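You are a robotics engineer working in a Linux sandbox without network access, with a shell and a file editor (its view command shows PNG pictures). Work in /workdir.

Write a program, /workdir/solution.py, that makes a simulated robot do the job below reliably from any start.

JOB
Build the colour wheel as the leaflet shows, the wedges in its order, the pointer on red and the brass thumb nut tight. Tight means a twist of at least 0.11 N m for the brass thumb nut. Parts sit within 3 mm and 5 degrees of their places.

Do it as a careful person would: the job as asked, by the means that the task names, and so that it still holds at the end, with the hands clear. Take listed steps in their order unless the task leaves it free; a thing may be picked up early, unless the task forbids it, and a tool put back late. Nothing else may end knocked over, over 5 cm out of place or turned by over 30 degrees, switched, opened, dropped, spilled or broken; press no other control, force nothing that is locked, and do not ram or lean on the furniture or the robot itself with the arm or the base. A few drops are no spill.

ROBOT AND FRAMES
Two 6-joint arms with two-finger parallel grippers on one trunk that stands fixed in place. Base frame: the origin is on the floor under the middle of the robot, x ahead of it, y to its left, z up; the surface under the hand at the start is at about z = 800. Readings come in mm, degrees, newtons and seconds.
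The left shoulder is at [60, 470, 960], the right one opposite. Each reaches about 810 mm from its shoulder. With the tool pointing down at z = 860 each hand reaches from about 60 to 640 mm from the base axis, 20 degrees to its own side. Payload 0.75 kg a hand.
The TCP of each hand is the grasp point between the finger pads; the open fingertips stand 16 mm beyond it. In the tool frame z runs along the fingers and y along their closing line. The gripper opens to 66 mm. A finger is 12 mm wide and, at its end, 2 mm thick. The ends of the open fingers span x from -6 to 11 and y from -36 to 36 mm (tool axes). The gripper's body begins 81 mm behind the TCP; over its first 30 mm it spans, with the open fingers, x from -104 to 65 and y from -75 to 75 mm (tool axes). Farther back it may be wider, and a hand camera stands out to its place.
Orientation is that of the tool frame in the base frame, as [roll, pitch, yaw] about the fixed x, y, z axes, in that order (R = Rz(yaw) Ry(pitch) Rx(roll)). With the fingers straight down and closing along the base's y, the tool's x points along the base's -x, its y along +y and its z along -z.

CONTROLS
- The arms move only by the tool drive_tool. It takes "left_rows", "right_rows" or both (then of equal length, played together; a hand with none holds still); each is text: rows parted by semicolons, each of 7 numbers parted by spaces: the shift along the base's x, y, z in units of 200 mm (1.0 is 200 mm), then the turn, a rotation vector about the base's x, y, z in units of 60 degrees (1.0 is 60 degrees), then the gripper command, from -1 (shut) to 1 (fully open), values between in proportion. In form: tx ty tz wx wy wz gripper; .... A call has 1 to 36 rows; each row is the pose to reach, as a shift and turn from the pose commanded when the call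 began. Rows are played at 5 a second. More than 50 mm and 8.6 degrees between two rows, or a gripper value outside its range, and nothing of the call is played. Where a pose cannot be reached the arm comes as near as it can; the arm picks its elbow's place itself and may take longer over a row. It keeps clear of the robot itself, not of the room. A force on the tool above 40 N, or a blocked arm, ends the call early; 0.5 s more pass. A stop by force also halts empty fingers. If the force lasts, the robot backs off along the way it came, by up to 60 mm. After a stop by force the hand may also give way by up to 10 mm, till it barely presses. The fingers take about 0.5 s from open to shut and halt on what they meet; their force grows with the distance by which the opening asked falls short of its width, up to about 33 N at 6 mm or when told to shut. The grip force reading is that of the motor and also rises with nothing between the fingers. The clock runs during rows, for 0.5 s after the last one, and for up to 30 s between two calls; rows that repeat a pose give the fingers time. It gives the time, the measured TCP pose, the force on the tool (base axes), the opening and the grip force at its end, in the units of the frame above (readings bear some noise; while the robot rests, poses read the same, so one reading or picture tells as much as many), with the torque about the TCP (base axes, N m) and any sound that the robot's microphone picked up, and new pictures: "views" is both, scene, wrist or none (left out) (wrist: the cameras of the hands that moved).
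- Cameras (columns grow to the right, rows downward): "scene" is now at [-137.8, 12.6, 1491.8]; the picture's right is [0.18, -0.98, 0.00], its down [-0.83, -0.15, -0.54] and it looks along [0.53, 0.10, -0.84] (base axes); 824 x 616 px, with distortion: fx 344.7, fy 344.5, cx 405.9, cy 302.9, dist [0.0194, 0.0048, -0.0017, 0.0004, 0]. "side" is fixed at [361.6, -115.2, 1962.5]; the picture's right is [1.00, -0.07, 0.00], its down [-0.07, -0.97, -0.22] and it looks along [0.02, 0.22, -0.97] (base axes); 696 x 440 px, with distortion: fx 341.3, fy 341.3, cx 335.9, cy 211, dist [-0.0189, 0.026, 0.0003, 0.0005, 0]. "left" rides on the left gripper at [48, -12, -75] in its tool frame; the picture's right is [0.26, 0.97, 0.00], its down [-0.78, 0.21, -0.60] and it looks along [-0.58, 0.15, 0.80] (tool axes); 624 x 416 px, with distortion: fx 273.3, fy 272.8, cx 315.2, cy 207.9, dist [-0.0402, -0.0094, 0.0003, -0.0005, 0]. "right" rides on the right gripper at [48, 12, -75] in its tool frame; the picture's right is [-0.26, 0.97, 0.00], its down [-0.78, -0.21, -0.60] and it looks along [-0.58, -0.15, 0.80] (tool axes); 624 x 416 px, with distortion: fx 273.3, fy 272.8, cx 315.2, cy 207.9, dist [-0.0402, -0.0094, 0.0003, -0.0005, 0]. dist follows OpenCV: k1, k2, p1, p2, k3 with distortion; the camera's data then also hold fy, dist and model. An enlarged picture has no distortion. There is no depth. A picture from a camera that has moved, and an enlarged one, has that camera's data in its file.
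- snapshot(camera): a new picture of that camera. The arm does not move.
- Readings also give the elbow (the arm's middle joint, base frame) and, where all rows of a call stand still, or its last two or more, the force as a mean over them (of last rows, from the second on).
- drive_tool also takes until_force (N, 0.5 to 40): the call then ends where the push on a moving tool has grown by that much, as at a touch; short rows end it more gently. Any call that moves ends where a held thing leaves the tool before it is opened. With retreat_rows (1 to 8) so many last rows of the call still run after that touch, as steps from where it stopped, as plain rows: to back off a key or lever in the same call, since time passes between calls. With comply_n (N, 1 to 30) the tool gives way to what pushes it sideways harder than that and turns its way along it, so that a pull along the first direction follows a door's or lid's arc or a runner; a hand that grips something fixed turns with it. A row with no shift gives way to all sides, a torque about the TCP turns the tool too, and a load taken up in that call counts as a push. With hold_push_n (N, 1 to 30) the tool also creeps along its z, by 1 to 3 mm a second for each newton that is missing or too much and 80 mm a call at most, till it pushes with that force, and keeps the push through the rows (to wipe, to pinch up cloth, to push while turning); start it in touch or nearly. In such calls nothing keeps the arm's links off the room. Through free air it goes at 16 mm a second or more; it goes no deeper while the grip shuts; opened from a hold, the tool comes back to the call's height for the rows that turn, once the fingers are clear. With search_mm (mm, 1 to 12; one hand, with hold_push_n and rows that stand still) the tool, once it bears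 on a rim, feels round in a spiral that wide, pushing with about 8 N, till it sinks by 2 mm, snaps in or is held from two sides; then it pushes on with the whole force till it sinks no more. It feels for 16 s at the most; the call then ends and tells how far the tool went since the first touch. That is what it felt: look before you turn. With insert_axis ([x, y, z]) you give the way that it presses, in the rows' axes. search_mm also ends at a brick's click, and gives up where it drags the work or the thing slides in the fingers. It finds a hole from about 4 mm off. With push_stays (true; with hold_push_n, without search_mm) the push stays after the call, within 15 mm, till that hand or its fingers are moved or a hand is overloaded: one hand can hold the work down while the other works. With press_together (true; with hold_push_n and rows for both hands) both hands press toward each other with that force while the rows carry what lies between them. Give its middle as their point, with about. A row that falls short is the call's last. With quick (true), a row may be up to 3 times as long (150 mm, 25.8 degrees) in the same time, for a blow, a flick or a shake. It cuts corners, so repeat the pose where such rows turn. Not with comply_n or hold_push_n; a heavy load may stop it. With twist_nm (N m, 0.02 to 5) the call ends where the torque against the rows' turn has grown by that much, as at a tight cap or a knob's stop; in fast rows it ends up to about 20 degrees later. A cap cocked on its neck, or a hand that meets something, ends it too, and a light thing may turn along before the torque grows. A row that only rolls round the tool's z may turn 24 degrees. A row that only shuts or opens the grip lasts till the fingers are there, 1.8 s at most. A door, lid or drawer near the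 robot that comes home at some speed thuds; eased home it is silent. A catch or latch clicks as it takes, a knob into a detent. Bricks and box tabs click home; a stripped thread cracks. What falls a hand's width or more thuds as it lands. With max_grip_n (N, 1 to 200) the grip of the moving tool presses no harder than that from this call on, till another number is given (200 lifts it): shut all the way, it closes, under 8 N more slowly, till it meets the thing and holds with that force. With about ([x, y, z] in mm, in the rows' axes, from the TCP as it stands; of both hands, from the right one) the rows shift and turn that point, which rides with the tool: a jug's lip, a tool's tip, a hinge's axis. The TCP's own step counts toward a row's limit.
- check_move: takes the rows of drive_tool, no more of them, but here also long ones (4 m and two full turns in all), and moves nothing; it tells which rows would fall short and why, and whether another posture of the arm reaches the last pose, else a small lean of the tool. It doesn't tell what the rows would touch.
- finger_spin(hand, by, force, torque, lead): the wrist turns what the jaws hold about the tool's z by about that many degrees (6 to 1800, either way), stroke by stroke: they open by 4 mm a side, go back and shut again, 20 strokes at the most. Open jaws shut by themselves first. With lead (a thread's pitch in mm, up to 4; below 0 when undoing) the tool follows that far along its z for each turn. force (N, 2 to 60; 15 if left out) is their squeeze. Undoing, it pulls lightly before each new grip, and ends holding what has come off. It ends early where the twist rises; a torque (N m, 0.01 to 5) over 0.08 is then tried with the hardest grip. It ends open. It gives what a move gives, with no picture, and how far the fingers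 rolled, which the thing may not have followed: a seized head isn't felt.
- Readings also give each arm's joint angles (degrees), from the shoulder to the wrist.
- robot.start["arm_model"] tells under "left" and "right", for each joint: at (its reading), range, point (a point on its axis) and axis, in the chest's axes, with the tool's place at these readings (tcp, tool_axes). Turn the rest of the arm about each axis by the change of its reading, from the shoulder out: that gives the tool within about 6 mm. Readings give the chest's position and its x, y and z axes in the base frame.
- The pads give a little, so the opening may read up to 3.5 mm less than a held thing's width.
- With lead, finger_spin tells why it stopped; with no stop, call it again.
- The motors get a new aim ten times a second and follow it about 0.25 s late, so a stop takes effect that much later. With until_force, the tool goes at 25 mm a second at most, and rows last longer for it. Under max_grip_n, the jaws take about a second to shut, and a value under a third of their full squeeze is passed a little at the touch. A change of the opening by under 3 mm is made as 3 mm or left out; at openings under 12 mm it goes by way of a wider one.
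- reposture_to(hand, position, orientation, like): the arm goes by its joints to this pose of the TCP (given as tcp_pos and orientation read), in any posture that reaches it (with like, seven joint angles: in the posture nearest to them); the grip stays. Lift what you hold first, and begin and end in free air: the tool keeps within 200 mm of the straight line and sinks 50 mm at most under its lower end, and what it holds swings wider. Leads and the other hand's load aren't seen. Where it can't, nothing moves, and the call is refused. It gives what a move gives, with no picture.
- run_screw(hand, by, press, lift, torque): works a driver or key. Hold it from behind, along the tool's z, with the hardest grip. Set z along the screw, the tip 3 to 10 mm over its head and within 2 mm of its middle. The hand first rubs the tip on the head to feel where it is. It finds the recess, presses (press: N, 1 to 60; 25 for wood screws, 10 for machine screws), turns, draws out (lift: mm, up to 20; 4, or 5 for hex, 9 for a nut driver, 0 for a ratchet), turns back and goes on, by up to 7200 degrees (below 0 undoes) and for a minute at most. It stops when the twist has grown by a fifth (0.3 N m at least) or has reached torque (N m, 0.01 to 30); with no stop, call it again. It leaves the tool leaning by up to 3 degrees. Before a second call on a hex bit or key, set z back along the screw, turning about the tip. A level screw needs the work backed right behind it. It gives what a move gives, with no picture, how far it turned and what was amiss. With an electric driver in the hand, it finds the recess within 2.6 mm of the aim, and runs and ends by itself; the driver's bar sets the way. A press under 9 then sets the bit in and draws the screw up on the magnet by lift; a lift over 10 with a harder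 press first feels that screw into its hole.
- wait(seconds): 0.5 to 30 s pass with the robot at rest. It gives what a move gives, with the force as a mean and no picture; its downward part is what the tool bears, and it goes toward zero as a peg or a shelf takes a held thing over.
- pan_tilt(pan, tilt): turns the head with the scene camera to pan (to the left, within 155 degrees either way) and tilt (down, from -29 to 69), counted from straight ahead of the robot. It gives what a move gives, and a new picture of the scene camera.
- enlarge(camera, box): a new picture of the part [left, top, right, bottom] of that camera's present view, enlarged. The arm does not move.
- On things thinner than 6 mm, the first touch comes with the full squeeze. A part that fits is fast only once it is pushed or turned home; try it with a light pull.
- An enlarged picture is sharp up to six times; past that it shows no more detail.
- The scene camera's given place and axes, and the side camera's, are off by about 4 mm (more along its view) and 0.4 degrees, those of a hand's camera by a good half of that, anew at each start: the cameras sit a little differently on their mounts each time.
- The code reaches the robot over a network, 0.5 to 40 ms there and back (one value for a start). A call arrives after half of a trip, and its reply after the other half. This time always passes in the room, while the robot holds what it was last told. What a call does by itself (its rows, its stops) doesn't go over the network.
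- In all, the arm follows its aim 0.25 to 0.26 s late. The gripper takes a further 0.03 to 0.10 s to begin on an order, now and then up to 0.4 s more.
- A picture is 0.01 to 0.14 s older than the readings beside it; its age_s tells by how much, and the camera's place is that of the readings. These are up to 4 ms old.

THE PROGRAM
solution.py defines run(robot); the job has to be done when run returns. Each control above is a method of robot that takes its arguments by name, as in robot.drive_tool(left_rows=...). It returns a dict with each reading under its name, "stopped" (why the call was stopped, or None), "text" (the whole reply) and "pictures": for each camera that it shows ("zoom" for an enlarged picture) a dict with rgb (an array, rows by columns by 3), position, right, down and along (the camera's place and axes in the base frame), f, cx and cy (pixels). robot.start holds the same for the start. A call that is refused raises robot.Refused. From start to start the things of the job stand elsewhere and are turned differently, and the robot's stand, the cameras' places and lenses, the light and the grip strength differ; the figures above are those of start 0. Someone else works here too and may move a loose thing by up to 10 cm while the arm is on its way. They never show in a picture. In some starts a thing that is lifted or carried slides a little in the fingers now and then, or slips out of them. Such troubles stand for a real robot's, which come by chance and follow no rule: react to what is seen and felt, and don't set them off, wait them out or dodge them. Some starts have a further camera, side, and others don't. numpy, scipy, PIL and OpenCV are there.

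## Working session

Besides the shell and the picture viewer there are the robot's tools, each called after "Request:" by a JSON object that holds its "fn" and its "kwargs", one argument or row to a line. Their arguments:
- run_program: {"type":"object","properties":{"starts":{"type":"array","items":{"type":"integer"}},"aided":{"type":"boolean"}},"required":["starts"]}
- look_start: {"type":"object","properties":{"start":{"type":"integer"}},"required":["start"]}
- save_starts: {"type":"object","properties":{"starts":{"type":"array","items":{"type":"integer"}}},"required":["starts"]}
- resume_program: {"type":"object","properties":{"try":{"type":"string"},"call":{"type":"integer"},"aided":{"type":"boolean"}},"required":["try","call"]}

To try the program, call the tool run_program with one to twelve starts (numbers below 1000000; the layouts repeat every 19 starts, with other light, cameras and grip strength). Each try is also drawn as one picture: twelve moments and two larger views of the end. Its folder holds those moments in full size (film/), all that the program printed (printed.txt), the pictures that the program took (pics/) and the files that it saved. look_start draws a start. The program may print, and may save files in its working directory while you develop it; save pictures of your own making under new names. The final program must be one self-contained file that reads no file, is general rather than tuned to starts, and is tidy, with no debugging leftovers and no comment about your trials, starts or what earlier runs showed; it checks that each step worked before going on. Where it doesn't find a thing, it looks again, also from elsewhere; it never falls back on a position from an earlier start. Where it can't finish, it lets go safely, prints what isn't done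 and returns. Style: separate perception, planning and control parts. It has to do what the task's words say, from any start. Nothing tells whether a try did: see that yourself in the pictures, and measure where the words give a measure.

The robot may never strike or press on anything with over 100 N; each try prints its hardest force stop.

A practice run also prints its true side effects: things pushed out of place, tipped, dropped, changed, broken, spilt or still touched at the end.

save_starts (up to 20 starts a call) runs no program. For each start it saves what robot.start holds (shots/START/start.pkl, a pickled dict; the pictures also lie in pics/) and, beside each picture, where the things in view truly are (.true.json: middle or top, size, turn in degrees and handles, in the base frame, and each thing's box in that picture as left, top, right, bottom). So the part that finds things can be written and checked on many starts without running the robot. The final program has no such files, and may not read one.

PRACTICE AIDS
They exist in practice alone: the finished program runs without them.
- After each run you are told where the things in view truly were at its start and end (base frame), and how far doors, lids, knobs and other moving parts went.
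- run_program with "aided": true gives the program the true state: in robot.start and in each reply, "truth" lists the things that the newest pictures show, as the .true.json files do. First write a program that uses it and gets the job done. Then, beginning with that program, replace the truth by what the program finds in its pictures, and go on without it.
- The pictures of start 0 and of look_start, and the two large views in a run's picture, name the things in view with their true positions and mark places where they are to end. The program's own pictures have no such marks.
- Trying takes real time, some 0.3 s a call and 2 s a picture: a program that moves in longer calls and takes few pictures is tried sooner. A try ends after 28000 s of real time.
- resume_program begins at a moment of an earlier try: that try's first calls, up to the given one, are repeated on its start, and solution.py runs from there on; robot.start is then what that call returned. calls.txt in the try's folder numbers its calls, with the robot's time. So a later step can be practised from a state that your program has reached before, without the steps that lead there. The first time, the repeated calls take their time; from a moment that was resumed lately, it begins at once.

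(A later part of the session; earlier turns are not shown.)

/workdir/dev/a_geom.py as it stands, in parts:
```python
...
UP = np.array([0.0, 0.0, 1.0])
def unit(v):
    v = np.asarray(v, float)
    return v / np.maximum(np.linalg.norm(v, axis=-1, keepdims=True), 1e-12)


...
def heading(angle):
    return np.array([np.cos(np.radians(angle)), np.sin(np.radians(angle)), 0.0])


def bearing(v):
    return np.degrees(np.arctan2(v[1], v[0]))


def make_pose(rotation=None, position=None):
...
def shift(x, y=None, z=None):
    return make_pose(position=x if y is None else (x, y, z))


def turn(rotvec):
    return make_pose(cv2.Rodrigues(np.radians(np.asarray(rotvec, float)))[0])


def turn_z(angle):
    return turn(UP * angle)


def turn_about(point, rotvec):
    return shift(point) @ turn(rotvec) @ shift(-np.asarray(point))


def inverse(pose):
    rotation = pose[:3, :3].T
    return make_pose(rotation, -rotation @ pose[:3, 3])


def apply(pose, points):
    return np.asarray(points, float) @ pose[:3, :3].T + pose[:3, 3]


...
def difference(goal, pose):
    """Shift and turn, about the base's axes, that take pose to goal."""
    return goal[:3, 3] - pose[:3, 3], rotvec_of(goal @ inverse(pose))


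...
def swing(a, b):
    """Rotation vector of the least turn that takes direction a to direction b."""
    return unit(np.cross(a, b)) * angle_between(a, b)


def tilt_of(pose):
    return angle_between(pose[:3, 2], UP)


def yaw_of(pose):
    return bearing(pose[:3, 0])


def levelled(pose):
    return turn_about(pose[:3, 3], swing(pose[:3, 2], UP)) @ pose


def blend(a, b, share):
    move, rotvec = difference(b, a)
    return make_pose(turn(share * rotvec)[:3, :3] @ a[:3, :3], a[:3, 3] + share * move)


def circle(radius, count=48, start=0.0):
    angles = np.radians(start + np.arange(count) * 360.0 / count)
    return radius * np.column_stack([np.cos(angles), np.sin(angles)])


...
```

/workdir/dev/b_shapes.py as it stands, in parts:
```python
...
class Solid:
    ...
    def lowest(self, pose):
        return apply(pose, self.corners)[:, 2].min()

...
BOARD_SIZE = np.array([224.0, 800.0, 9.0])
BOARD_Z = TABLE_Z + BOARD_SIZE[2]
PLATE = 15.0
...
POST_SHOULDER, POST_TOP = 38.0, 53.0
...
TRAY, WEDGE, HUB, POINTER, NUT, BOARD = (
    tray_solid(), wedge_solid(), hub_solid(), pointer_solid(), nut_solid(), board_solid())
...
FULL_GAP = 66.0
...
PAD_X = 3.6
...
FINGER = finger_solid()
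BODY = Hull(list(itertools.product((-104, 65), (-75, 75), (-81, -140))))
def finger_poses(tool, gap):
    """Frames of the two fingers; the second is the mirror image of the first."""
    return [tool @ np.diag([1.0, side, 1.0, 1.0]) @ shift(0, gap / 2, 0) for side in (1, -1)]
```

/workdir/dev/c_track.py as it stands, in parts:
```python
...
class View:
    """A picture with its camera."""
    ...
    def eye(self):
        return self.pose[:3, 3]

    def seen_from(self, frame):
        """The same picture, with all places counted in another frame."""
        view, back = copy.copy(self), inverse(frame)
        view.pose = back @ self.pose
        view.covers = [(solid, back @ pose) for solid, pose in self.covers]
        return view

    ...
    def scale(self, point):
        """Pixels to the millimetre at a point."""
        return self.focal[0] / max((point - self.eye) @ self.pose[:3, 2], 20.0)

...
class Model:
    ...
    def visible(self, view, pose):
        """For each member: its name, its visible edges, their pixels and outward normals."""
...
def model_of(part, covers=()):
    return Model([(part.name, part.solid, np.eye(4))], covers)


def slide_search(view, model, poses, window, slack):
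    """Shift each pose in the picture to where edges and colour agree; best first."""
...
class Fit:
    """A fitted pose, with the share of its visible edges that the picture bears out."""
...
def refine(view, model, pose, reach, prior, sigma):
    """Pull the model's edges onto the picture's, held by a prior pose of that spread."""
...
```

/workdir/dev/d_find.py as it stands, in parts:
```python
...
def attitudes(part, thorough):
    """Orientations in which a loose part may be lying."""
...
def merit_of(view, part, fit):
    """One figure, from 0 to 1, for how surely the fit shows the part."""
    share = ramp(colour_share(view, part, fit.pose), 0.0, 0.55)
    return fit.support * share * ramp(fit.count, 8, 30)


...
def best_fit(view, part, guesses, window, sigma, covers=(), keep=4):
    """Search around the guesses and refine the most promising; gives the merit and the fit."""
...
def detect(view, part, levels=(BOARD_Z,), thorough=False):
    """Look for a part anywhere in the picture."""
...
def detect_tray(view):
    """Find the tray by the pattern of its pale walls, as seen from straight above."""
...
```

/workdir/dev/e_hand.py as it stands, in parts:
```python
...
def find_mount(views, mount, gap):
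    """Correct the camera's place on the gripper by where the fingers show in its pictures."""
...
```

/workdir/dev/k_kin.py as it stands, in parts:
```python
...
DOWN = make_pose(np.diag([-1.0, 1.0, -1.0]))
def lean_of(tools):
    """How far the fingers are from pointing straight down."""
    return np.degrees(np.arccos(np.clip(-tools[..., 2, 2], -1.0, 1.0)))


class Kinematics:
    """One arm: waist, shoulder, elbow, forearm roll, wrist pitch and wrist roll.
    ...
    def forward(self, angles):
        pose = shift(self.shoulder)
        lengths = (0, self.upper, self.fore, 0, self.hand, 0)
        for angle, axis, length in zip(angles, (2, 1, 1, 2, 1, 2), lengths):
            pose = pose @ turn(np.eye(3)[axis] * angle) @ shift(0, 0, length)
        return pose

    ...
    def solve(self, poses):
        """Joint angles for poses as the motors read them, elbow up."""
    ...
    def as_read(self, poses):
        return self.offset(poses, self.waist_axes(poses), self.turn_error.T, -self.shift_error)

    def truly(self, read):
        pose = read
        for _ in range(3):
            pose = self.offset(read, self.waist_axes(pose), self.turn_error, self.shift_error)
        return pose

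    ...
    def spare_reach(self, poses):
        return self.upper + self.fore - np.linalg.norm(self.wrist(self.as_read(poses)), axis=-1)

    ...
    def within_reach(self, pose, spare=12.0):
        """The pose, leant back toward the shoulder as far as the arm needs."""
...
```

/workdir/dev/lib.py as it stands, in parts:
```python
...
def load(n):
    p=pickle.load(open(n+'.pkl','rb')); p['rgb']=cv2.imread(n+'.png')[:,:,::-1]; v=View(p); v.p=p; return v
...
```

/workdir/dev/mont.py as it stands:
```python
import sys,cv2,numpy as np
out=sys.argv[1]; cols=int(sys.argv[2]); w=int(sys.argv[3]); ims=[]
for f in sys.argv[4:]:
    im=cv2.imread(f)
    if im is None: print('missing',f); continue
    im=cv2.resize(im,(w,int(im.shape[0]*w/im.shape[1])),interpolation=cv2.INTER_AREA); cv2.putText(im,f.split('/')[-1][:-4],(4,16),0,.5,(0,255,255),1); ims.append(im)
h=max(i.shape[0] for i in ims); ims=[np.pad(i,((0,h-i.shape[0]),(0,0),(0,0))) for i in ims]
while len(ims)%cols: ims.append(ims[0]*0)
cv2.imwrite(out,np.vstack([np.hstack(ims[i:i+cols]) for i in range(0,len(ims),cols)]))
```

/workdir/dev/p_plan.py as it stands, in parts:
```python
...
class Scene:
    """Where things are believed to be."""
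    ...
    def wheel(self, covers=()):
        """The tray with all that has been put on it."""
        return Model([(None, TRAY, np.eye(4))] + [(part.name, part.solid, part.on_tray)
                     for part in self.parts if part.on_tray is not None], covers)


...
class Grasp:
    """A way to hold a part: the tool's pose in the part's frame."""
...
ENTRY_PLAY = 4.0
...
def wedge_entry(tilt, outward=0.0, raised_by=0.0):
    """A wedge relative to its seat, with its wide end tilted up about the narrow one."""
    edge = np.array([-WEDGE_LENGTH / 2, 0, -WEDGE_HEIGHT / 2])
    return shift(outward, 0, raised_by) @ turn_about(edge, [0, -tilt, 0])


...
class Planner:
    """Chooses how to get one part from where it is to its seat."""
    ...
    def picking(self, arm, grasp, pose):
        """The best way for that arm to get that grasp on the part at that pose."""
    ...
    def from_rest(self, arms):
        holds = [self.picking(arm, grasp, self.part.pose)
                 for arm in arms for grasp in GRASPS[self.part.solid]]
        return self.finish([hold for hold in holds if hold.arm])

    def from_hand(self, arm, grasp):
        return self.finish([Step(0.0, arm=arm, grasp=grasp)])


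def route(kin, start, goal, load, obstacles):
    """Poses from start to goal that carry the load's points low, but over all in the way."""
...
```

```bash
cd /workdir/dev; cat > q_arm.py <<'EOF'
# =============================================================================
# Control: one arm
# =============================================================================

class Trouble(Exception):
    """A step did not go as planned."""


class Arm:
    """Moves one soft arm accurately, and looks through its camera."""

    LEAST_STEP = np.array([0.03, 0.03, 0.06, 0.10, 0.10, 0.15])
    SCATTER = np.array([0.07, 0.10, 0.15, 0.12, 0.12, 0.12])

    def __init__(self, robot, name):
        self.robot, self.name = robot, name
        self.kin = Kinematics(robot.start["arm_model"][name],
                              np.array(robot.start["chest position"]))
        self.note(robot.start)
        self.lens = View(robot.start["pictures"][name])
        self.mount = self.given_mount = inverse(self.read) @ self.lens.pose
        self.grip = 1.0
        self.lag_trim = np.zeros((2, 6))
        self.lose_aim()

    def note(self, reply):
        turned = Rotation.from_euler("xyz", reply[self.name + "_orientation"], degrees=True)
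        self.read = make_pose(turned.as_matrix(), reply[self.name + "_tcp_pos"])
        self.gap = reply[self.name + "_finger_gap"]
        self.reply = reply

    @property
    def tool(self):
        return self.kin.truly(self.read)

    def look(self, around=None):
        """A picture of the hand's camera; enlarged to just hold these points, if given."""
        if around is None:
            picture = self.robot.snapshot(camera=self.name)["pictures"][self.name]
        else:
            box = self.lens.box(apply(self.lens.pose @ inverse(self.tool @ self.mount), around))
            picture = self.robot.enlarge(camera=self.name, box=box)["pictures"]["zoom"]
        view = View(picture)
        self.read = view.pose @ inverse(self.given_mount)
        self.place(view)
        return view

    def place(self, view):
        """Put a picture just taken where the camera is believed to be."""
        view.pose = self.tool @ self.mount
        view.covers = [(FINGER, pose) for pose in finger_poses(self.tool, self.gap)]

    def lag(self, angles):
        """How far each joint's aim has to be ahead of it, going backward and going forward."""
        _, shoulder, elbow = np.radians(angles[:3])
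        reach = self.kin.upper * np.sin(shoulder) + self.kin.fore * np.sin(shoulder + elbow)
        return self.lag_trim + [[-0.13, -0.15 - 0.005 * reach, -0.8, -0.18, -0.22, -0.17],
                                [0.13, 0.4 - 0.0014 * reach, 0.1, 0.18, 0.18, 0.17]]

    def lose_aim(self):
        angles = self.kin.solve(self.read)
        self.aim, self.aim_known = self.kin.forward(angles + self.lag(angles).mean(axis=0)), False

    def regain_aim(self):
        """Give the motors an absolute aim, since rows only ever count from the last one."""
        self.lose_aim()
        euler = Rotation.from_matrix(self.aim[:3, :3]).as_euler("xyz", degrees=True)
        self.note(self.robot.reposture_to(hand=self.name, position=self.aim[:3, 3].tolist(),
                                          orientation=euler.tolist()))
        self.aim_known = True

    def play(self, aims, **options):
        """Send aims as rows, in as many calls as they need."""
        rows, last = [], self.aim
        for aim in aims:
            move, rotvec = difference(aim, last)
            count = int(max(np.linalg.norm(move) / 48, np.linalg.norm(rotvec) / 8.4)) + 1
            rows += [blend(last, aim, (i + 1) / count) for i in range(count)]
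            last = aim
        for first in range(0, len(rows), 36):
            batch = rows[first:first + 36]
            text = ";".join(" ".join(f"{v:.6f}" for v in (*move / 200, *rotvec / 60, self.grip))
                            for move, rotvec in (difference(row, self.aim) for row in batch))
            self.note(self.robot.drive_tool(**{self.name + "_rows": text}, **options))
            self.aim = batch[-1]
            short = [key for key in self.reply if "out of reach" in key]
            if self.reply["stopped"] or short:
                self.lose_aim()
                raise Trouble(f"the {self.name} arm stopped early: {self.reply['stopped'] or short[0]}")

    def steer(self, targets, free=True):
        """Take the joints through these angles, each aimed ahead by its friction and its load."""
        start, aim = self.kin.solve(self.read), self.kin.solve(self.aim)
        at, way, aims, joints = start, np.full(6, -1), [], np.arange(6)
        for angles in targets:
            moves = np.abs(angles - at) > self.LEAST_STEP
            way = np.where(moves, angles > at, way)
            lag = self.lag(angles)[way, joints]
            if not aims:
                aims.append(np.where(moves, aim + 0.85 * (at + lag - aim), aim))
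            at, aim = np.where(moves, angles, at), np.where(moves, angles + lag, aim)
            aims.append(aim)
        self.play([self.kin.forward(angles) for angles in aims + [aim]])
        if free and self.aim_known:
            miss = np.clip(at - self.kin.solve(self.read), -0.5, 0.5)
            self.lag_trim[way, joints] += 0.4 * miss * (way >= 0)
            self.lag_trim = np.clip(self.lag_trim, -6 * self.SCATTER, 6 * self.SCATTER)

    def follow(self, path, speed, free=True):
        """Go along a path of poses at up to so many millimetres a row, easing in and out."""
        path = [self.tool, *path]
        spans = [max(np.linalg.norm(move), 4.5 * np.linalg.norm(rotvec), 1e-6)
                 for move, rotvec in map(difference, path[1:], path)]
        marks, done, poses = np.r_[0, np.cumsum(spans)], 0.0, []
        while done < marks[-1]:
            left = marks[-1] - done
            done = min(done + min(speed, 3.0 + done, 1.2 + 0.55 * left), marks[-1])
            i = min(np.searchsorted(marks, done, side="right"), len(spans)) - 1
            poses.append(blend(path[i], path[i + 1], (done - marks[i]) / spans[i]))
        self.steer(self.kin.solve(self.kin.as_read(np.array(poses))), free)

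    def line(self, goal, speed=8.0, free=True):
        self.follow([goal], speed, free)

    def settle(self, goal, tolerance=0.7, tries=5):
        """Work the tool onto the goal with the fewest joints, since each moves only in jerks."""
        weights = np.array([1.0, 1.0, 0.45, 0.7, 0.7, 1.1])
        for _ in range(tries):
            error = weights * np.concatenate(difference(goal, self.tool))
            if np.linalg.norm(error) < 1.3 * tolerance and np.linalg.norm(error[:2]) < tolerance:
                return
            angles = self.kin.solve(self.read)
            slopes = weights[:, None] * np.column_stack([np.concatenate(difference(
                self.kin.truly(self.kin.forward(angles + 0.1 * unit_step)), self.tool)) / 0.1
                for unit_step in np.eye(6)])
            noise = np.square(slopes * self.SCATTER).sum(axis=0)
            choices = []
            for used in np.array(list(itertools.product((0, 1), repeat=6))[1:]):
                step = np.linalg.solve((slopes * used).T @ (slopes * used) + 0.02 * np.eye(6),
                                       (slopes * used).T @ error)
                step *= np.abs(step) > self.LEAST_STEP
                if step.any():
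                    choices.append((np.sum((error - slopes @ step) ** 2) + noise @ (step != 0), step))
            if not choices:
                return
            self.steer([angles + min(choices, key=lambda choice: choice[0])[1]])

    def set_gap(self, gap):
        self.grip = float(np.clip(2 * gap / FULL_GAP - 1, -1, 1))
        self.play([self.aim] * 2)
EOF
cat > e_hand2.py <<'EOF'


def track_tray(view, scene, covers=(), window=8.0):
    """Fit the tray, with what is on it, near where it is believed to be."""
    model, sigma = scene.wheel(covers), [30, 30, 30, 8, 8, 8]
    if window < 10:
        fit = refine(view, model, scene.tray, 7, scene.tray, sigma)
        if fit.support > 0.8:
            return fit
    turns = (0, -3, 3, -6, 6) if window > 10 else (0,)
    guesses = [turn_about(view.eye, yaw * UP) @ scene.tray for yaw in turns]
    found = slide_search(view, model, guesses, int(2 * window * view.scale(scene.tray[:3, 3])), 4)
    fits = [refine(view, model, refine(view, model, pose, 12, pose, sigma).pose, 4, pose, sigma)
            for _, pose in found[:2]]
    return max(fits, key=lambda fit: fit.support, default=Fit(scene.tray))


def track_part(view, part, pose, window, covers=()):
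    """Fit a part near where it is believed to be; gives the merit and the fit."""
    middle = pose[:3, 3]
    if part.solid is NUT:
        guesses = [pose] + [shift(middle) @ attitude for attitude in attitudes(part, False)]
    elif window < 8:
        guesses = [pose]
    else:
        guesses = [shift(depth * unit(middle - view.eye)) @ turn_about(middle, yaw * UP) @ pose
                   for depth in (0, -9, 9) for yaw in ((0,) if part.round else (0, -7, 7))]
    return best_fit(view, part, guesses, window, [20, 20, 10, 8, 8, 8], covers,
                    keep=8 if part.solid is NUT else 3)


def track_held(view, part, tool, held, search):
    """Fit a part in the fingers; its pose is counted in the tool's frame."""
    view, sigma = view.seen_from(tool), [6, 1, 6, 3, 8, 4]
    if not search:
        fit = refine(view, model_of(part), held, 8, held, sigma)
        if fit.support > 0.7:
            fit.pose = same_way_round(part, fit.pose, held)
            return merit_of(view, part, fit), fit
    guesses = [shift(0, 0, depth) @ turn_about([PAD_X, 0, 10], [0, lean, 0]) @ held
               for depth in (0, -4, 4) for lean in (0, -8, 8, -18, 18)]
    found = slide_search(view, model_of(part), guesses, 24, 3)
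    fits = [refine(view, model_of(part), pose, 10, pose @ shift(0, 0, 0), sigma) for _, pose in found[:4]]
    merit, fit = max(((merit_of(view, part, fit), fit) for fit in fits),
                     key=lambda result: result[0], default=(0.0, Fit(held)))
    fit.pose = same_way_round(part, fit.pose, held)
    return merit, fit


def same_way_round(part, pose, like):
    """For a round part, the pose spun about its axis to be most like another."""
    if not part.round:
        return pose
    return make_pose(turn(swing(like[:3, 2], pose[:3, 2]))[:3, :3] @ like[:3, :3], pose[:3, 3])
EOF
cat > r_job.py <<'EOF'
# =============================================================================
# Control: the job
# =============================================================================

def flattened(pose, z):
    return shift(*pose[:2, 3], z) @ turn_z(yaw_of(levelled(pose)))


class Job:
    def __init__(self, robot):
        self.robot = robot
        self.scene = Scene()
        self.arms = [Arm(robot, "left"), Arm(robot, "right")]
        self.busy = None
        self.load = None
        self.held = None

    # --- moving about -------------------------------------------------------

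    def travel(self, arm, goal):
        if self.busy not in (None, arm):
            self.park(self.busy)
        self.busy = arm
        points = [apply(finger, FINGER.corners) for finger in finger_poses(np.eye(4), arm.gap)]
        points.append(BODY.corners)
        if self.load:
            points.append(apply(self.held, self.load.solid.corners))
        obstacles = self.scene.obstacles(but=self.load) if self.scene.tray is not None else []
        arm.follow(route(arm.kin, arm.tool, arm.kin.within_reach(goal, 9.0), np.vstack(points), obstacles), 30.0)

    def park(self, arm):
        self.travel(arm, shift(260, 520 * np.sign(arm.kin.shoulder[1]), 1090) @ DOWN)
        self.busy = None

    # --- looking ------------------------------------------------------------

    def head_zoom(self, head, points):
        return View(self.robot.enlarge(camera="scene", box=head.box(points))["pictures"]["zoom"])

    def survey(self):
        head = View(self.robot.pan_tilt(pan=0, tilt=50)["pictures"]["scene"])
        tray = detect_tray(head)
        view = self.head_zoom(head, apply(tray, 1.3 * TRAY.corners))
        fit = refine(view, self.scene.wheel(), tray, 9, tray, [9, 9, 2, 1, 1, 5])
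        self.scene.tray = flattened(fit.pose, BOARD_Z + PLATE)
        self.scene.board = flattened(fit.pose, BOARD_Z - BOARD_SIZE[2] / 2)
        x, y = self.scene.tray[:2, 3]
        views = [self.head_zoom(head, [(x + dx, y + side * dy, BOARD_Z) for dx in (-140, 180) for dy in (60, 480)])
                 for side in (1, -1)]
        for part in self.scene.parts:
            merit, fit = max((detect(view, part) for view in views), key=lambda result: result[0])
            part.pose = fit.pose if merit > 0.55 else None
            LOG("survey", part, merit, fit)

    def calibrate(self, arm):
        side = np.sign(arm.kin.shoulder[1])
        self.travel(arm, shift(self.scene.tray[0, 3] - 40, 540 * side, 900) @ DOWN)
        arm.mount, score = find_mount([arm.look()], arm.given_mount, arm.gap)
        toward = bearing(self.scene.tray[:3, 3] - arm.kin.shoulder)
        self.travel(arm, shift(self.scene.tray[:3, 3] - 60 * heading(toward) + 120 * UP) @ turn_z(toward) @ DOWN)
        self.see_tray(arm, arm.look(), 25.0)

    def see_tray(self, arm, view, window=8.0, covers=()):
        covers = list(covers) + ([(self.load.solid, arm.tool @ self.held)] if self.load else [])
        fit = track_tray(view, self.scene, covers, window)
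        LOG("tray", self, arm, view, fit, covers)
        if fit.support < 0.55 or fit.count < 50:
            raise Trouble("the base is not where it was")
        arm.kin.calibrate(arm.read, self.scene.tray @ inverse(fit.pose) @ arm.tool)
        arm.place(view)

    def see_part(self, arm, part, window):
        around = part.pose[:3, 3] + (window + 18) * np.vstack([np.eye(3), -np.eye(3)])
        view = arm.look(around if part.solid is NUT else None)
        merit, fit = track_part(view, part, part.pose, window)
        LOG("part", arm, view, part, merit, fit)
        if merit < 0.5:
            raise Trouble(f"the {part.name} is not where it was")
        moved = same_way_round(part, fit.pose, part.pose) @ inverse(part.pose)
        part.pose = moved @ part.pose
        return moved

    def see_load(self, arm, view, search=False):
        merit, fit = track_held(view, self.load, arm.tool, self.held, search)
        LOG("held", self, arm, view, merit, fit)
        if merit < 0.35:
            raise Trouble(f"the {self.load.name} is not in the fingers")
        self.held = fit.pose

    # --- picking ------------------------------------------------------------

    def pick(self, part):
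        step = Planner(self.scene, self.arms, part).from_rest(self.arms)
        LOG("plan", part, step)
        if step.arm is None:
            raise Trouble(f"no way to take the {part.name}")
        arm, take = step.arm, step.take
        self.travel(arm, take @ shift(0, 0, -55))
        take = self.see_part(arm, part, 22.0) @ take
        step = Planner(self.scene, self.arms, part).picking(arm, step.grasp, part.pose)
        take = step.take
        arm.line(arm.kin.within_reach(take @ shift(0, 0, -24), 9.0))
        moved = self.see_part(arm, part, 6.0)
        take = shift(apply(moved, take[:3, 3]) - take[:3, 3]) @ take
        if step.gap < FULL_GAP - 3:
            arm.set_gap(step.gap)
        arm.line(take, 5.0)
        arm.settle(take, 1.2, 2)
        LOG("at", arm, take)
        arm.set_gap(0)
        LOG("shut", arm, step.grasp.width)
        if abs(arm.gap - step.grasp.width + 1.5) > 5:
            arm.set_gap(FULL_GAP)
            raise Trouble(f"the fingers missed the {part.name}")
        self.load, self.held = part, inverse(step.grasp.tool)
        arm.line(arm.kin.within_reach(shift(25 * UP) @ arm.tool, 9.0))
        self.see_load(arm, arm.look(), search=True)
        return arm

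    # --- placing ------------------------------------------------------------

    def let_go(self, arm, play):
        arm.set_gap(arm.gap + play)
        self.load.pose, self.load = arm.tool @ self.held, None

    def back_off(self, arm, height):
        arm.line(arm.kin.within_reach(shift(height * UP) @ arm.tool, 9.0))
        arm.set_gap(FULL_GAP)

    def set_down(self, arm, spot):
        part, tool = self.load, spot @ inverse(self.held)
        self.travel(arm, shift(22 * UP) @ tool)
        arm.line(shift(-1.0 * UP) @ tool, 5.0, free=False)
        self.let_go(arm, 14)
        part.pose = levelled(spot)
        part.pose[2, 3] += BOARD_Z - part.solid.lowest(part.pose)
        self.back_off(arm, 35)

    def tool_for(self, entry):
        return self.scene.tray @ self.load.seat @ entry @ inverse(self.held)

    def line_up(self, arm, entry, tolerance):
        view = arm.look()
        self.see_tray(arm, view)
        self.see_load(arm, view)
        arm.line(self.tool_for(entry), 4.0)
        arm.settle(self.tool_for(entry), tolerance)
        LOG("at", arm, self.tool_for(entry))

    def insert_wedge(self, arm, entry):
        part, tilt = self.load, tilt_of(entry)
        self.travel(arm, self.tool_for(wedge_entry(tilt, ENTRY_PLAY, 32)))
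        self.line_up(arm, wedge_entry(tilt, ENTRY_PLAY, 10), 1.2)
        self.line_up(arm, wedge_entry(tilt, ENTRY_PLAY, 8.5), 1.0)
        arm.line(self.tool_for(wedge_entry(tilt, ENTRY_PLAY, 1.0)), 3.0, free=False)
        LOG("snap", self, arm, "low")
        arm.line(self.tool_for(wedge_entry(tilt, -1.0, 1.0)), 2.0, free=False)
        LOG("snap", self, arm, "in")
        for final in np.arange(0.0, tilt + 1):
            if arm.kin.spare_reach(self.tool_for(wedge_entry(final))) > 10:
                break
        arm.line(self.tool_for(wedge_entry(final, -0.8, 0.0)), 3.0, free=False)
        LOG("snap", self, arm, "level")
        self.let_go(arm, 9)
        self.back_off(arm, 35)
        self.check_seat(arm, part)

    def stack(self, arm, entry):
        part = self.load
        top = POST_TOP - part.solid.lowest(part.seat)
        self.travel(arm, self.tool_for(shift(0, 0, top + 16) @ entry))
        self.line_up(arm, shift(0, 0, top + 4) @ entry, 1.2)
        self.line_up(arm, shift(0, 0, top + 3) @ entry, 0.8)
        arm.line(self.tool_for(shift(0, 0, 0.5) @ entry), 3.0, free=False)
        LOG("snap", self, arm, "down")
        self.let_go(arm, 9)
        self.back_off(arm, top + 20)
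        self.check_seat(arm, part)

    def check_seat(self, arm, part):
        view = arm.look()
        seat = self.scene.tray @ part.seat
        self.see_tray(arm, view, covers=[(part.solid, seat)])
        merit, fit = track_part(view, part, seat, 7.0, self.scene.obstacles(but=part))
        LOG("seat", self, arm, view, part, merit, fit)
        part.on_tray = part.seat

    def fit(self, part):
        for _ in range(4):
            arm = self.pick(part)
            grasp = Grasp(inverse(self.held), arm.gap)
            step = Planner(self.scene, self.arms, part).from_hand(arm, grasp)
            LOG("plan", part, step)
            if step.spot is not None:
                self.set_down(arm, step.spot)
            elif part.solid is WEDGE:
                return self.insert_wedge(arm, step.entry)
            elif part.solid is NUT:
                return self.screw_on(arm, step.entry)
            else:
                return self.stack(arm, step.entry)

    def start(self):
        for arm in self.arms:
            arm.regain_aim()
            self.park(arm)
        self.survey()
        for arm in self.arms:
            self.calibrate(arm)
EOF
cat > dbg.py <<'EOF'
import pickle,time,traceback
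np.set_printoptions(precision=1,suppress=True,linewidth=220)
_N=[0]; _TXT=open('log.txt','w'); _CLOCK=[0]
def say(*a):
    print(*a,file=_TXT,flush=True)
def tname(part): return {'hub':'grey hub','pointer':'white pointer','nut':'brass thumb nut'}.get(part.name,part.name+' wedge')
def _save(tag,view,models,extra=None):
    _N[0]+=1; n='d%03d_%s'%(_N[0],tag); im=np.ascontiguousarray(view.raw['rgb'][:,:,::-1]).copy()
    for v,m,T,col in models:
        for _,e,px,nr in m.visible(v,T):
            for u in px: cv2.circle(im,tuple(u.round().astype(int)),1,col,-1)
    cv2.imwrite(n+'.jpg',im)
    p=dict(view.raw); p['rgb']=cv2.imencode('.png',p['rgb'])[1]
    pickle.dump(dict(pic=p,pose=view.pose,covers=[c[1] for c in view.covers],**(extra or {})),open(n+'.pkl','wb')); return _N[0]
_vi=View.__init__
def _init(s,p): _vi(s,p); s.raw=p
View.__init__=_init
def D(a,b): d,w=difference(a,b); return '%s %s'%(d,w)
def LOG(kind,*a):
    if kind=='survey': part,m,f=a; say('survey',part.name,'%.2f'%m,f and f.pose[:3,3],f and '%.0f'%tilt_of(f.pose))
    if kind=='plan':
        part,s=a; say('== plan',part.name,s.arm and s.arm.name,'%.1f'%s.cost,'take lean %.0f gap %.0f'%(lean_of(s.take),s.gap) if s.take is not None else '','spot %s tilt %.0f'%(s.spot[:3,3],tilt_of(s.spot)) if s.spot is not None else 'seat')
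    if kind=='tray':
        j,arm,v,f,cov=a; n=_save('tray',v,[(v,j.scene.wheel(cov),f.pose,(0,255,0))],dict(tray=j.scene.tray,fit=f.pose,tool=arm.tool,on={p.name:p.on_tray for p in j.scene.parts},load=j.load and j.load.name,held=j.held)); say(n,'tray',arm.name[0],'%.2f %d'%(f.support,f.count),D(f.pose,j.scene.tray),'t',arm.reply['clock'])
    if kind=='part':
        arm,v,p,m,f=a; n=_save(p.name,v,[(v,model_of(p),f.pose,(0,255,0))],dict(name=p.name,prior=p.pose,fit=f.pose)); say(n,'part',p.name,'%.2f/%.2f'%(m,f.support),f.pose[:3,3],'tilt %.1f'%tilt_of(f.pose),D(f.pose,p.pose))
    if kind=='held':
        j,arm,v,m,f=a; n=_save('held_'+j.load.name,v,[(v,model_of(j.load),arm.tool@f.pose,(255,255,0))],dict(name=j.load.name,tool=arm.tool,prior=j.held,fit=f.pose)); say(n,'held','%.2f/%.2f %d'%(m,f.support,f.count),f.pose[:3,3],D(f.pose,j.held),'gap',arm.gap)
    if kind=='at': arm,T=a; say('   at',D(arm.tool,T),'F',arm.reply[arm.name+'_ft_force'])
    if kind=='shut': arm,w=a; say('   shut',arm.gap,w,arm.reply[arm.name+'_grip_force'])
    if kind=='snap':
        j,arm,tag=a; v=arm.look(); cov=[(j.load.solid,arm.tool@j.held)]; f=track_tray(v,j.scene,cov); m,h=track_held(v,j.load,arm.tool,j.held,False)
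        rel=inverse(f.pose@j.load.seat)@arm.tool@h.pose
        n=_save(tag,v,[(v,j.scene.wheel(cov),f.pose,(0,255,0)),(v,model_of(j.load),arm.tool@h.pose,(255,255,0))],dict(name=j.load.name,tray=f.pose,tool=arm.tool,held=h.pose,on={p.name:p.on_tray for p in j.scene.parts})); say(n,tag,'rel',D(rel,np.eye(4)),'traymove',(f.pose-j.scene.tray)[:3,3],'%.2f %.2f'%(f.support,m),'F',arm.reply[arm.name+'_ft_force'])
    if kind=='seat':
        j,arm,v,p,m,f=a; n=_save('seat_'+p.name,v,[(v,model_of(p,j.scene.obstacles(but=p)),f.pose,(0,255,0))],dict(name=p.name,tray=j.scene.tray,fit=f.pose,on={p.name:p.on_tray for p in j.scene.parts})); say(n,'SEAT',p.name,'%.2f/%.2f'%(m,f.support),D(inverse(j.scene.tray@p.seat)@f.pose,np.eye(4)))
    if kind=='say': say(*a)
EOF
cat > x3.py <<'EOF'
def run(robot):
    job=Job(robot); job.start()
    try:
        for part in job.scene.parts[:10]: job.fit(part)
    except Exception: say(traceback.format_exc()); print('failed')
    job.park(job.busy)
EOF
cat > build.sh <<'EOF'
#!/bin/bash
cd /workdir/dev; cat a_geom.py b_shapes.py c_track.py d_find.py e_hand.py e_hand2.py k_kin.py p_plan.py q_arm.py r_job.py dbg.py "$@" > ../solution.py; python3 -m py_compile ../solution.py
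EOF
chmod +x build.sh; ./build.sh x3.py
```

```text
(no output)
```

Request:
{"fn": "run_program", "kwargs": {
  "starts": [6]
}}

```text
start 6: the program ran to its end; ended at 415 s after 238 calls; force stops 0; side effects: cw pink is still touched; picture: runs/009_start6/film.png
truly, at the start (base frame, mm): colour wheel base middle [366.0, 20.0, 843.0], turned -90.0 degrees; red wedge middle [334.0, -206.0, 820.0], turned -90.0 degrees; orange wedge middle [283.0, 168.0, 820.0], turned -100.0 degrees; yellow wedge middle [354.0, 302.0, 820.0], turned -8.0 degrees; green wedge middle [289.0, -130.0, 820.0], turned 166.0 degrees; teal wedge middle [418.0, 175.0, 820.0], turned 0.0 degrees; blue wedge middle [302.0, -307.0, 820.0], turned -5.0 degrees; purple wedge middle [274.0, 308.0, 820.0], turned -18.0 degrees; pink wedge middle [416.0, -128.0, 820.0], turned 170.0 degrees; grey hub middle [439.0, 411.0, 823.0], turned -25.0 degrees; white pointer middle [446.0, -237.0, 814.0], turned 28.0 degrees; brass thumb nut middle [327.0, 405.0, 817.0], turned 81.0 degrees; colour wheel work board middle [366.0, 20.0, 804.0], turned -90.0 degrees
truly, at the end (base frame, mm): colour wheel base middle [366.0, 20.0, 843.0], turned -90.0 degrees; red wedge middle [432.0, 20.0, 835.0], turned 0.0 degrees; orange wedge middle [413.0, -27.0, 835.0], turned -45.0 degrees; yellow wedge middle [366.0, -47.0, 835.0], turned -91.0 degrees; green wedge middle [318.0, -27.0, 835.0], turned -135.0 degrees; teal wedge middle [299.0, 20.0, 835.0], turned 180.0 degrees; blue wedge middle [319.0, 68.0, 835.0], turned 135.0 degrees; purple wedge middle [366.0, 86.0, 835.0], turned 90.0 degrees; pink wedge middle [246.0, 516.0, 1076.0], turned 89.0 degrees; grey hub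 middle [439.0, 411.0, 823.0], turned -25.0 degrees; white pointer middle [446.0, -237.0, 814.0], turned 28.0 degrees; brass thumb nut middle [327.0, 405.0, 817.0], turned 81.0 degrees
failed
```

```bash
cd /workdir/runs/009*; head -c 9000 log.txt; tail -5 log.txt
```

```text
survey red 0.99 [ 340.2 -215.9  820.7] 1
survey orange 0.93 [289.4 162.1 824.2] 1
survey yellow 0.92 [363.6 297.8 822.1] 2
survey green 0.99 [ 293.  -138.   824.4] 1
survey teal 0.96 [429.  169.2 820.8] 0
survey blue 0.86 [ 306.7 -317.3  821.6] 2
survey purple 0.93 [281.5 303.5 823.3] 1
survey pink 1.00 [ 420.  -136.4  826.8] 0
survey hub 0.99 [446.3 404.5 830.5] 1
survey pointer 0.83 [ 466.7 -264.7  809.8] 3
survey nut 0.83 [337.5 402.9 820.4] 3
1 tray l 0.94 338 [-4.1  1.5  1. ] [-1.2  0.1 -0. ] t 25.9
2 tray r 0.95 356 [-2.7 13.3 -0.7] [-0.1 -1.8  4.1] t 40.5
== plan red right 0.5 take lean 9 gap 65 seat
3 part red 0.98/0.98 [ 333.3 -213.8  821. ] tilt 4.0 [-6.9  2.1  0.3] [-2.2  2.5  1.3]
4 part red 0.82/0.82 [ 333.9 -214.   821.3] tilt 6.1 [ 0.7 -0.2  0.3] [-3.5 -2.1  0.2]
   at [0.2 0.5 0.2] [0.1 0.1 0.1] F [1.6, 2.1, 5.1]
   shut 45.8 47.0 27.1
5 held 0.97/0.97 55 [ 2.  -0.6 14.7] [-0.7 -0.6 -0.5] [ 1.5  4.  -0.1] gap 45.8
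== plan red right 0.8  seat
6 tray r 0.96 151 [-2.6  0.4  0.3] [-0.2 -0.7 -0.2] t 65.5
7 held 0.89/0.89 50 [ 1.9 -0.6 14.7] [-0.1 -0.  -0. ] [0.8 0.2 0.2] gap 45.8
   at [ 0.2 -0.6 -1.3] [-0.4  0.1 -0. ] F [16.3, 23.4, -1.6]
8 tray r 0.93 122 [-0.2 -0.1  0.5] [-0.1 -0.1  0.2] t 67.8
9 held 0.88/0.88 49 [ 2.  -0.5 14.5] [ 0.1  0.1 -0.2] [0.1 0.1 0. ] gap 45.8
   at [ 0.4 -0.6 -0.3] [-0.2  0.2 -0.2] F [8.2, 11.2, -3.0]
10 low rel [ 2.2 -0.6  3.6] [ 2.1 -8.7  0.6] traymove [-0.1  0.1 -0.5] 0.92 0.80 F [7.8, 11.8, 9.2]
11 in rel [-1.7 -0.3  3.5] [ 1.6 -8.9  0.7] traymove [-0.5 -0.2 -0.3] 0.94 0.81 F [17.0, 22.0, -0.6]
12 level rel [-0.8  0.4  1. ] [-0.6 -1.7  0.2] traymove [ 0.1 -0.2 -0.9] 0.95 0.88 F [-16.6, -23.5, 0.3]
13 tray r 0.97 273 [ 0.3 -0.2 -1.1] [ 0.   0.1 -0.5] t 79.9
14 SEAT red 0.90/0.90 [-1.  -0.6 -0.4] [-1.6  1.6 -0.5]
== plan orange left 1.0 take lean 10 gap 65 seat
15 part orange 1.00/1.00 [286.7 161.7 820. ] tilt 1.4 [-2.7 -0.4 -4.2] [-1.8 -0.2  0.1]
16 part orange 0.98/0.98 [286.5 161.8 819.2] tilt 2.1 [-0.1  0.1 -0.7] [ 1.6 -1.4  0.1]
   at [ 0.3  1.  -0.3] [ 0.1 -0.1  0.3] F [3.7, -1.9, 4.1]
   shut 45.8 47.0 27.1
17 held 0.97/0.97 43 [ 2.5  0.6 15.5] [-0.1  0.6  0.2] [-2.3 -2.  -0.1] gap 45.8
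== plan orange left 0.5  seat
18 tray l 0.83 116 [-0.2  1.  -0.7] [ 0.1 -0.8  0.1] t 103.9
19 held 0.93/0.93 41 [ 3.2  0.7 14.8] [ 0.6  0.1 -0.7] [-1.  -0.3 -0.6] gap 45.8
   at [-0.9  0.1 -2.1] [ 0.3 -0.  -0.1] F [11.1, -12.9, -3.2]
20 tray l 0.81 95 [-0.5  0.4 -0. ] [ 0.2 -0.3  0.2] t 107.3
21 held 0.90/0.90 40 [ 3.1  0.8 14.6] [-0.1  0.1 -0.1] [-0.6  0.7 -0. ] gap 45.8
   at [-0.   0.1  0.3] [-0.1 -0.1 -0.2] F [0.6, -0.9, -3.7]
22 low rel [2.5 1.  5.6] [-0.2 -9.4 -0.4] traymove [ 0.1  0.3 -0.1] 0.76 0.90 F [0.5, -1.2, 5.7]
23 in rel [-0.9  0.4  5.1] [ 1.7 -8.4 -0.2] traymove [0.4 0.1 0.3] 0.83 0.96 F [16.3, -19.2, -2.2]
24 level rel [-0.   0.6  2.4] [ 1.2 -1.3 -0.1] traymove [-0.2 -0.1 -0.1] 0.79 0.93 F [-17.1, 19.1, -2.2]
25 tray l 0.81 211 [ 0.7 -1.1  0.7] [-0.6  0.2 -0.5] t 123.3
26 SEAT orange 0.98/0.98 [-0.8  0.5  1. ] [ 0.8 -0.2 -0.1]
== plan yellow left 0.2 take lean 7 gap 65 seat
27 part yellow 0.98/0.98 [358.6 297.1 819.2] tilt 3.6 [-5.1 -0.7 -2.9] [-1.4  3.7 -0.8]
28 part yellow 0.79/0.79 [359.2 297.1 817.5] tilt 2.0 [ 0.6  0.  -1.7] [-1.3 -1.6 -0. ]
   at [-0.2  0.3 -0.9] [ 0.   0.2 -0.1] F [0.1, -0.4, 5.3]
   shut 46.2 47.0 26.7
29 held 0.89/0.89 66 [ 3.4  0.4 13.8] [ 0.3  0.4 -1.2] [-1.3 -1.9  0.4] gap 46.2
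== plan yellow left 0.2  seat
30 tray l 0.94 91 [-1.8 -0.7 -0.6] [ 0.   0.3 -0.2] t 145.4
31 held 0.78/0.78 58 [ 3.5  0.5 12.4] [ 0.1  0.1 -1.3] [ 0.2  4.7 -0.5] gap 45.8
   at [ 0.3  0.6 -1.4] [ 0.1 -0.   0.1] F [-11.5, 21.7, -1.2]
32 tray l 0.93 60 [-0.1 -0.1  0.2] [ 0.1 -0.2 -0.2] t 150.2
33 held 0.86/0.86 64 [ 3.  -0.  12.8] [-0.5 -0.5  0.4] [-3.   0.9 -1. ] gap 45.8
   at [ 0.1  0.5 -2.5] [ 0.3  0.1 -0.2] F [-5.6, 8.4, 2.1]
34 low rel [ 2.  -0.2  8.1] [ 0.5 -9.1  0.1] traymove [-0.1 -0.1 -0.3] 0.92 0.91 F [-1.6, 2.9, -4.9]
35 in rel [-1.2  0.5  6.4] [ 0.4 -9.4  0.3] traymove [ 0.  -0.  -0.3] 0.86 0.92 F [14.4, -25.6, -1.0]
36 level rel [-0.8  0.4  5.1] [ 0.7 -6.9  0.4] traymove [ 0.   0.1 -0.5] 0.89 0.94 F [-7.1, 15.0, 0.2]
37 tray l 0.84 137 [ 0.6 -0.2  0.1] [-0.6 -0.9  0.3] t 165.0
38 SEAT yellow 0.94/0.94 [-0.2 -0.6 -1.5] [-0.2  0.2 -0.3]
== plan green right 0.1 take lean 1 gap 65 seat
39 part green 0.98/0.98 [ 293.4 -136.9  819.6] tilt 0.6 [ 0.5  1.  -4.9] [-0.4 -0.6  1.4]
40 part green 0.86/0.86 [ 293.6 -137.   819.7] tilt 0.6 [ 0.2 -0.1  0.1] [ 1.  -0.3  0. ]
   at [-0.7 -0.5 -1.8] [ 0.  -0.   0.2] F [4.3, 6.2, -3.2]
   shut 45.8 47.0 26.6
41 held 0.90/0.90 66 [ 2.9 -0.6 12.5] [-0.7 -0.6 -2.1] [-0.3 -2.6  0.1] gap 45.8
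== plan green right 0.1  seat
42 tray r 0.84 161 [ 0.5  2.3 -1.5] [-0.2  0.6  0.5] t 191.3
43 held 0.95/0.95 69 [ 2.9 -0.5 12.6] [0.  0.1 0.1] [-0.7  2.2 -0.3] gap 45.8
   at [-0.4 -0.1  0.6] [ 0.2  0.  -0.2] F [7.5, 13.0, -2.8]
44 tray r 0.80 129 [-0.1 -0.5  0.3] [0. 0. 0.] t 196.0
45 held 0.94/0.94 68 [ 3.  -0.4 12.6] [ 0.1  0.1 -0.1] [ 0.1 -0.1  0.1] gap 45.8
   at [-0.5  0.2 -1.7] [0.3 0.2 0.2] F [-2.2, -2.6, 2.1]
46 low rel [3.3 0.3 3.1] [-0.1 -8.  -0.4] traymove [-0.1  0.1 -0.5] 0.78 0.94 F [-0.9, -2.9, 5.5]
47 in rel [-1.8  0.1  3.5] [-0.1 -8.5 -0.1] traymove [ 0.  -0.3 -0.5] 0.80 0.94 F [-11.9, -21.1, 0.4]
48 level rel [-0.7  0.1 -0.1] [-1.3 -1.  -0. ] traymove [-0.5 -0.1  1.1] 0.80 0.90 F [8.5, 15.6, -2.7]
49 tray r 0.81 241 [0.2 0.1 1.1] [-0.3 -0.4  0. ] t 209.4
50 SEAT green 0.94/0.94 [-0.7 -0.7 -0.6] [ 1.1 -0.1  0.1]
== plan teal left 0.1 take lean 0 gap 65 seat
51 part teal 0.93/0.93 [423.4 171.1 818.9] tilt 4.8 [-5.5  1.9 -1.8] [-1.9  4.6 -0.7]
52 part teal 0.96/0.96 [424.5 170.9 817.8] tilt 3.7 [ 1.  -0.2 -1.1] [ 0.2 -1.2 -0. ]
   at [-0.3 -0.6 -2.1] [ 0.1  0.1 -0.2] F [3.5, -2.6, 2.7]
   shut 46.2 47.0 27.2
53 held 0.92/0.92 69 [ 4.   0.5 12.4] [ 0.4  0.5 -2.2] [ 0.  -1.1  0.8] gap 46.2
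== plan teal left 0.8  seat
54 tray l 0.76 74 [-0.5  0.9 -2.3] [-0.4  1.   0.4] t 237.8
55 held 0.81/0.81 61 [ 4.1  0.1 12. ] [ 0.1 -0.4 -0.4] [-0.4  2.5 -0.4] gap 46.2
   at [ 0.2  0.3 -0.5] [ 0.6  0.2 -0.1] F [-2.5, 5.9, 1.7]
56 tray l 0.89 60 [ 0.1 -0.6 -1. ] [ 0.9  0.2 -0.5] t 243.8
57 held 0.89/0.89 66 [ 4.  -0.1 12. ] [-0.1 -0.2 -0. ] [-0.9 -0.  -0.4] gap 45.8
   at [-0.8 -0.4 -0.2] [-0.   0.4 -0. ] F [-5.4, 12.1, 0.6]
58 low rel [3.2 0.3 4.5] [-1.4 -3.3 -0.5] traymove [0.1 0.  0.2] 0.87 0.90 F [2.6, -2.5, 8.2]
59 in rel [-0.7  0.3  2.7] [-1.7 -4.6  0.4] traymove [0.2 0.3 0.4] 0.97 0.84 F [-8.4, 11.9, 0.6]
60 level rel [-0.5  0.5  1.5] [-1.7  1.  -0.4] traymove [-0.   0.2  0.1] 0.90 0.88 F [8.6, -16.6, -3.3]
61 tray l 0.79 136 [0.2 0.1 0.2] [-0.2  0.2  0.1] t 256.9
62 SEAT teal 0.85/0.85 [-0.6  0.5  0.4] [-3.4  3.3 -0.7]
== plan blue right 0.4 take lean 12 gap 65 seat
63 part blue 1.00/1.00 [ 300.6 -316.8  819. ] tilt 1.6 [-6.   0.5 -2.6] [2.4 0.5 2. ]
64 part blue 0.99/0.99 [ 300.4 -317.3  818.6] tilt 1.4 [-0.2 -0.6 -0.4] [ 0.  -0.3  0.1]
   at [-0.6 -0.4 -0.8] [ 0.1  0.2 -0. ] F [5.6, 5.1, -3.6]
   shut 45.8 47.0 26.7
65 held 0.99/0.99 71 [ 4.5 -0.3 14.6] [ 0.  -0.3 -0.7] [-0.2 -0.2  0.2] gap 45.8
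== plan blue right 0.2  seat
66 tray r 0.88 128 [ 1.1  0.1 -1. ] [-0.  -0.5 -0.6] t 285.0
67 held 0.80/0.80 58 [ 4.7 -0.6 13.7] [ 0.1 -0.3 -0.9] [-0.1  1.  -0.3] gap 45.8
   at [-0.1  0.  -0.2] [0.  0.  0.1] F [7.9, 17.0, -1.9]
68 tray r 0.89 115 [0.  0.1 0.3] [0.3 0.2 0.1] t 288.6
69 held 0.86/0.86 63 [ 4.8 -0.5 13.4] [ 0.1  0.  -0.4] [-0.3  0.9 -0. ] gap 45.8
   at [-0.1  0.3  0.2] [ 0.3 -0.3  0. ] F [11.3, 21.5, -1.5]
70 low rel [ 3.5 -0.4  6.5] [ 0.1 -8.5  0.3] traymove [-0.3 -0.1  0.4] 0.86 0.85 F [-5.3, -8.8, 0.8]
71 in rel [ 0.4 -1.7  3.4] [-3.1 -9.1  2.3] traymove [-0.6 -0.1  0.5] 0.86 0.72 F [9.2, 20.0, -0.9]
72 level rel [ 0.  -4.2 -3.6] [-7.6  1.5 -1.3] traymove [-0.4  0.6  1.2] 0.89 0.70 F [-8.4, -20.0, 1.2]
73 tray r 0.90 247 [-0.3  0.4  1.3] [-0.5  0.3 -0. ] t 303.3
74 SEAT blue 0.97/0.97 [-0.3 -0.2 -0.2] [-1.9  0.4 -0.1]
== plan purple left 0.1 take lean 1 gap 65 seat
75 part purple 1.00/1.00 [280.1 303.6 820.1] tilt 2.6 [-1.4  0.1 -3.3] [-0.4  2.1 -0.2]
76 part purple 0.99/0.99 [280.6 303.2 819.6] tilt 1.7 [ 0.5 -0.4 -0.4] [-0.1 -0.9  0.1]
   at [ 0.1  0.4 -0.1] [-0.   0.1 -0.3] F [1.6, -1.5, 1.9]
   shut 45.8 47.0 26.8
77 held 0.97/0.97 72 [ 2.9  0.6 15.1] [-0.7  0.6  0.5] [-1.2 -0.1 -0.1] gap 45.8
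== plan purple left 0.1  seat
78 tray l 0.85 71 [ 1.3  0.8 -1.6] [ 0.9 -0.5 -0.5] t 330.1
79 held 0.86/0.86 64 [ 2.9  0.4 14.1] [ 0.  -0.1 -1. ] [-0.2  2.1 -0.3] gap 45.8
   at [ 0.  -0.3 -1.3] [0.2 0.4 0.4] F [2.1, -2.9, 4.1]
80 tray l 0.91 61 [0.7 0.7 0.1] [-1.   0.4  0.3] t 332.6
81 held 0.83/0.83 62 [ 3.   0.4 14.2] [ 0.  -0.   0.1] [ 0.4  0.2 -0. ] gap 45.8
   at [-0.7 -0.4 -0.3] [-0.1  0.2 -0.3] F [9.8, -15.5, -1.4]
82 low rel [4.2 0.4 4.9] [ 0.  -7.2 -0.2] traymove [ 0.2 -0.2  0.3] 0.95 0.77 F [-0.8, 0.9, 5.5]
83 in rel [-1.  -0.6  4.9] [  1.8 -11.7   1.3] traymove [ 0.4 -0.4  0.3] 0.95 0.77 F [-12.2, 16.8, 1.3]
84 level rel [-0.7 -0.9    ~~~~~~~~~~~~~^^^^^^^^^^^
  File "solution.py", line 1425, in see_tray
    raise Trouble("the base is not where it was")
<run_path>.Trouble: the base is not where it was
```

```bash
cd /workdir/runs/009*; tail -c 2600 log.txt | head -22; ls d*.jpg | tail -3; python3 ../../dev/mont.py /workdir/v/m.png 3 624 d004*.jpg d010*.jpg d036*.jpg d056*.jpg d062*.jpg d072*.jpg d080*.jpg d085*.jpg $(ls d*.jpg | tail -1)
```

```text
 14.1] [ 0.  -0.1 -1. ] [-0.2  2.1 -0.3] gap 45.8
   at [ 0.  -0.3 -1.3] [0.2 0.4 0.4] F [2.1, -2.9, 4.1]
80 tray l 0.91 61 [0.7 0.7 0.1] [-1.   0.4  0.3] t 332.6
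81 held 0.83/0.83 62 [ 3.   0.4 14.2] [ 0.  -0.   0.1] [ 0.4  0.2 -0. ] gap 45.8
   at [-0.7 -0.4 -0.3] [-0.1  0.2 -0.3] F [9.8, -15.5, -1.4]
82 low rel [4.2 0.4 4.9] [ 0.  -7.2 -0.2] traymove [ 0.2 -0.2  0.3] 0.95 0.77 F [-0.8, 0.9, 5.5]
83 in rel [-1.  -0.6  4.9] [  1.8 -11.7   1.3] traymove [ 0.4 -0.4  0.3] 0.95 0.77 F [-12.2, 16.8, 1.3]
84 level rel [-0.7 -0.9 -0.4] [-2.7  0.5 -0.6] traymove [ 0.7 -0.3  0.6] 0.91 0.84 F [8.6, -10.8, 0.0]
85 tray l 0.91 157 [ 1.2 -0.2  0.3] [0.5 0.2 0.3] t 345.9
86 SEAT purple 0.93/0.93 [-0.7  0.  -0. ] [-1.5  0.8 -0.3]
== plan pink right 3.1 take lean 0 gap 65 spot [ 288.6 -127.   820. ] tilt 0
87 part pink 0.99/0.99 [ 415.8 -137.5  819.4] tilt 0.2 [-4.1 -1.1 -7.4] [-0.3 -0.5  0.7]
88 part pink 0.92/0.92 [ 415.7 -138.   819.4] tilt 1.2 [-0.1 -0.5  0. ] [ 1.2 -0.2  0.1]
   at [-1.9 -1.2 -3. ] [-0.1  0.7  0. ] F [2.1, 2.0, -5.2]
   shut 45.8 47.0 27.4
89 held 0.83/0.83 60 [ 2.4 -0.5 12.2] [-1.2 -0.5 -2.4] [-0.2 -1.5 -0.2] gap 45.8
== plan pink right 3.1  spot [ 288.6 -127.   820. ] tilt 0
== plan pink left 1.1 take lean 20 gap 65 seat
90 part pink 1.00/1.00 [ 288.9 -124.9  823.2] tilt 0.6 [0.4 2.1 3.2] [ 0.3 -0.6 -0.5]
91 part pink 0.97/0.97 [ 288.6 -125.4  823.1] tilt 0.3 [-0.4 -0.5 -0.1] [-0.2  0.3 -0. ]
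   at [ 0.6 -0.9  2.1] [-0.2 -0.4  0.5] F [-1.8, 7.1, 3.1]
   shut 45.8 47.0 26.7
d093_tray.jpg
d094_held_pink.jpg
d095_tray.jpg
```

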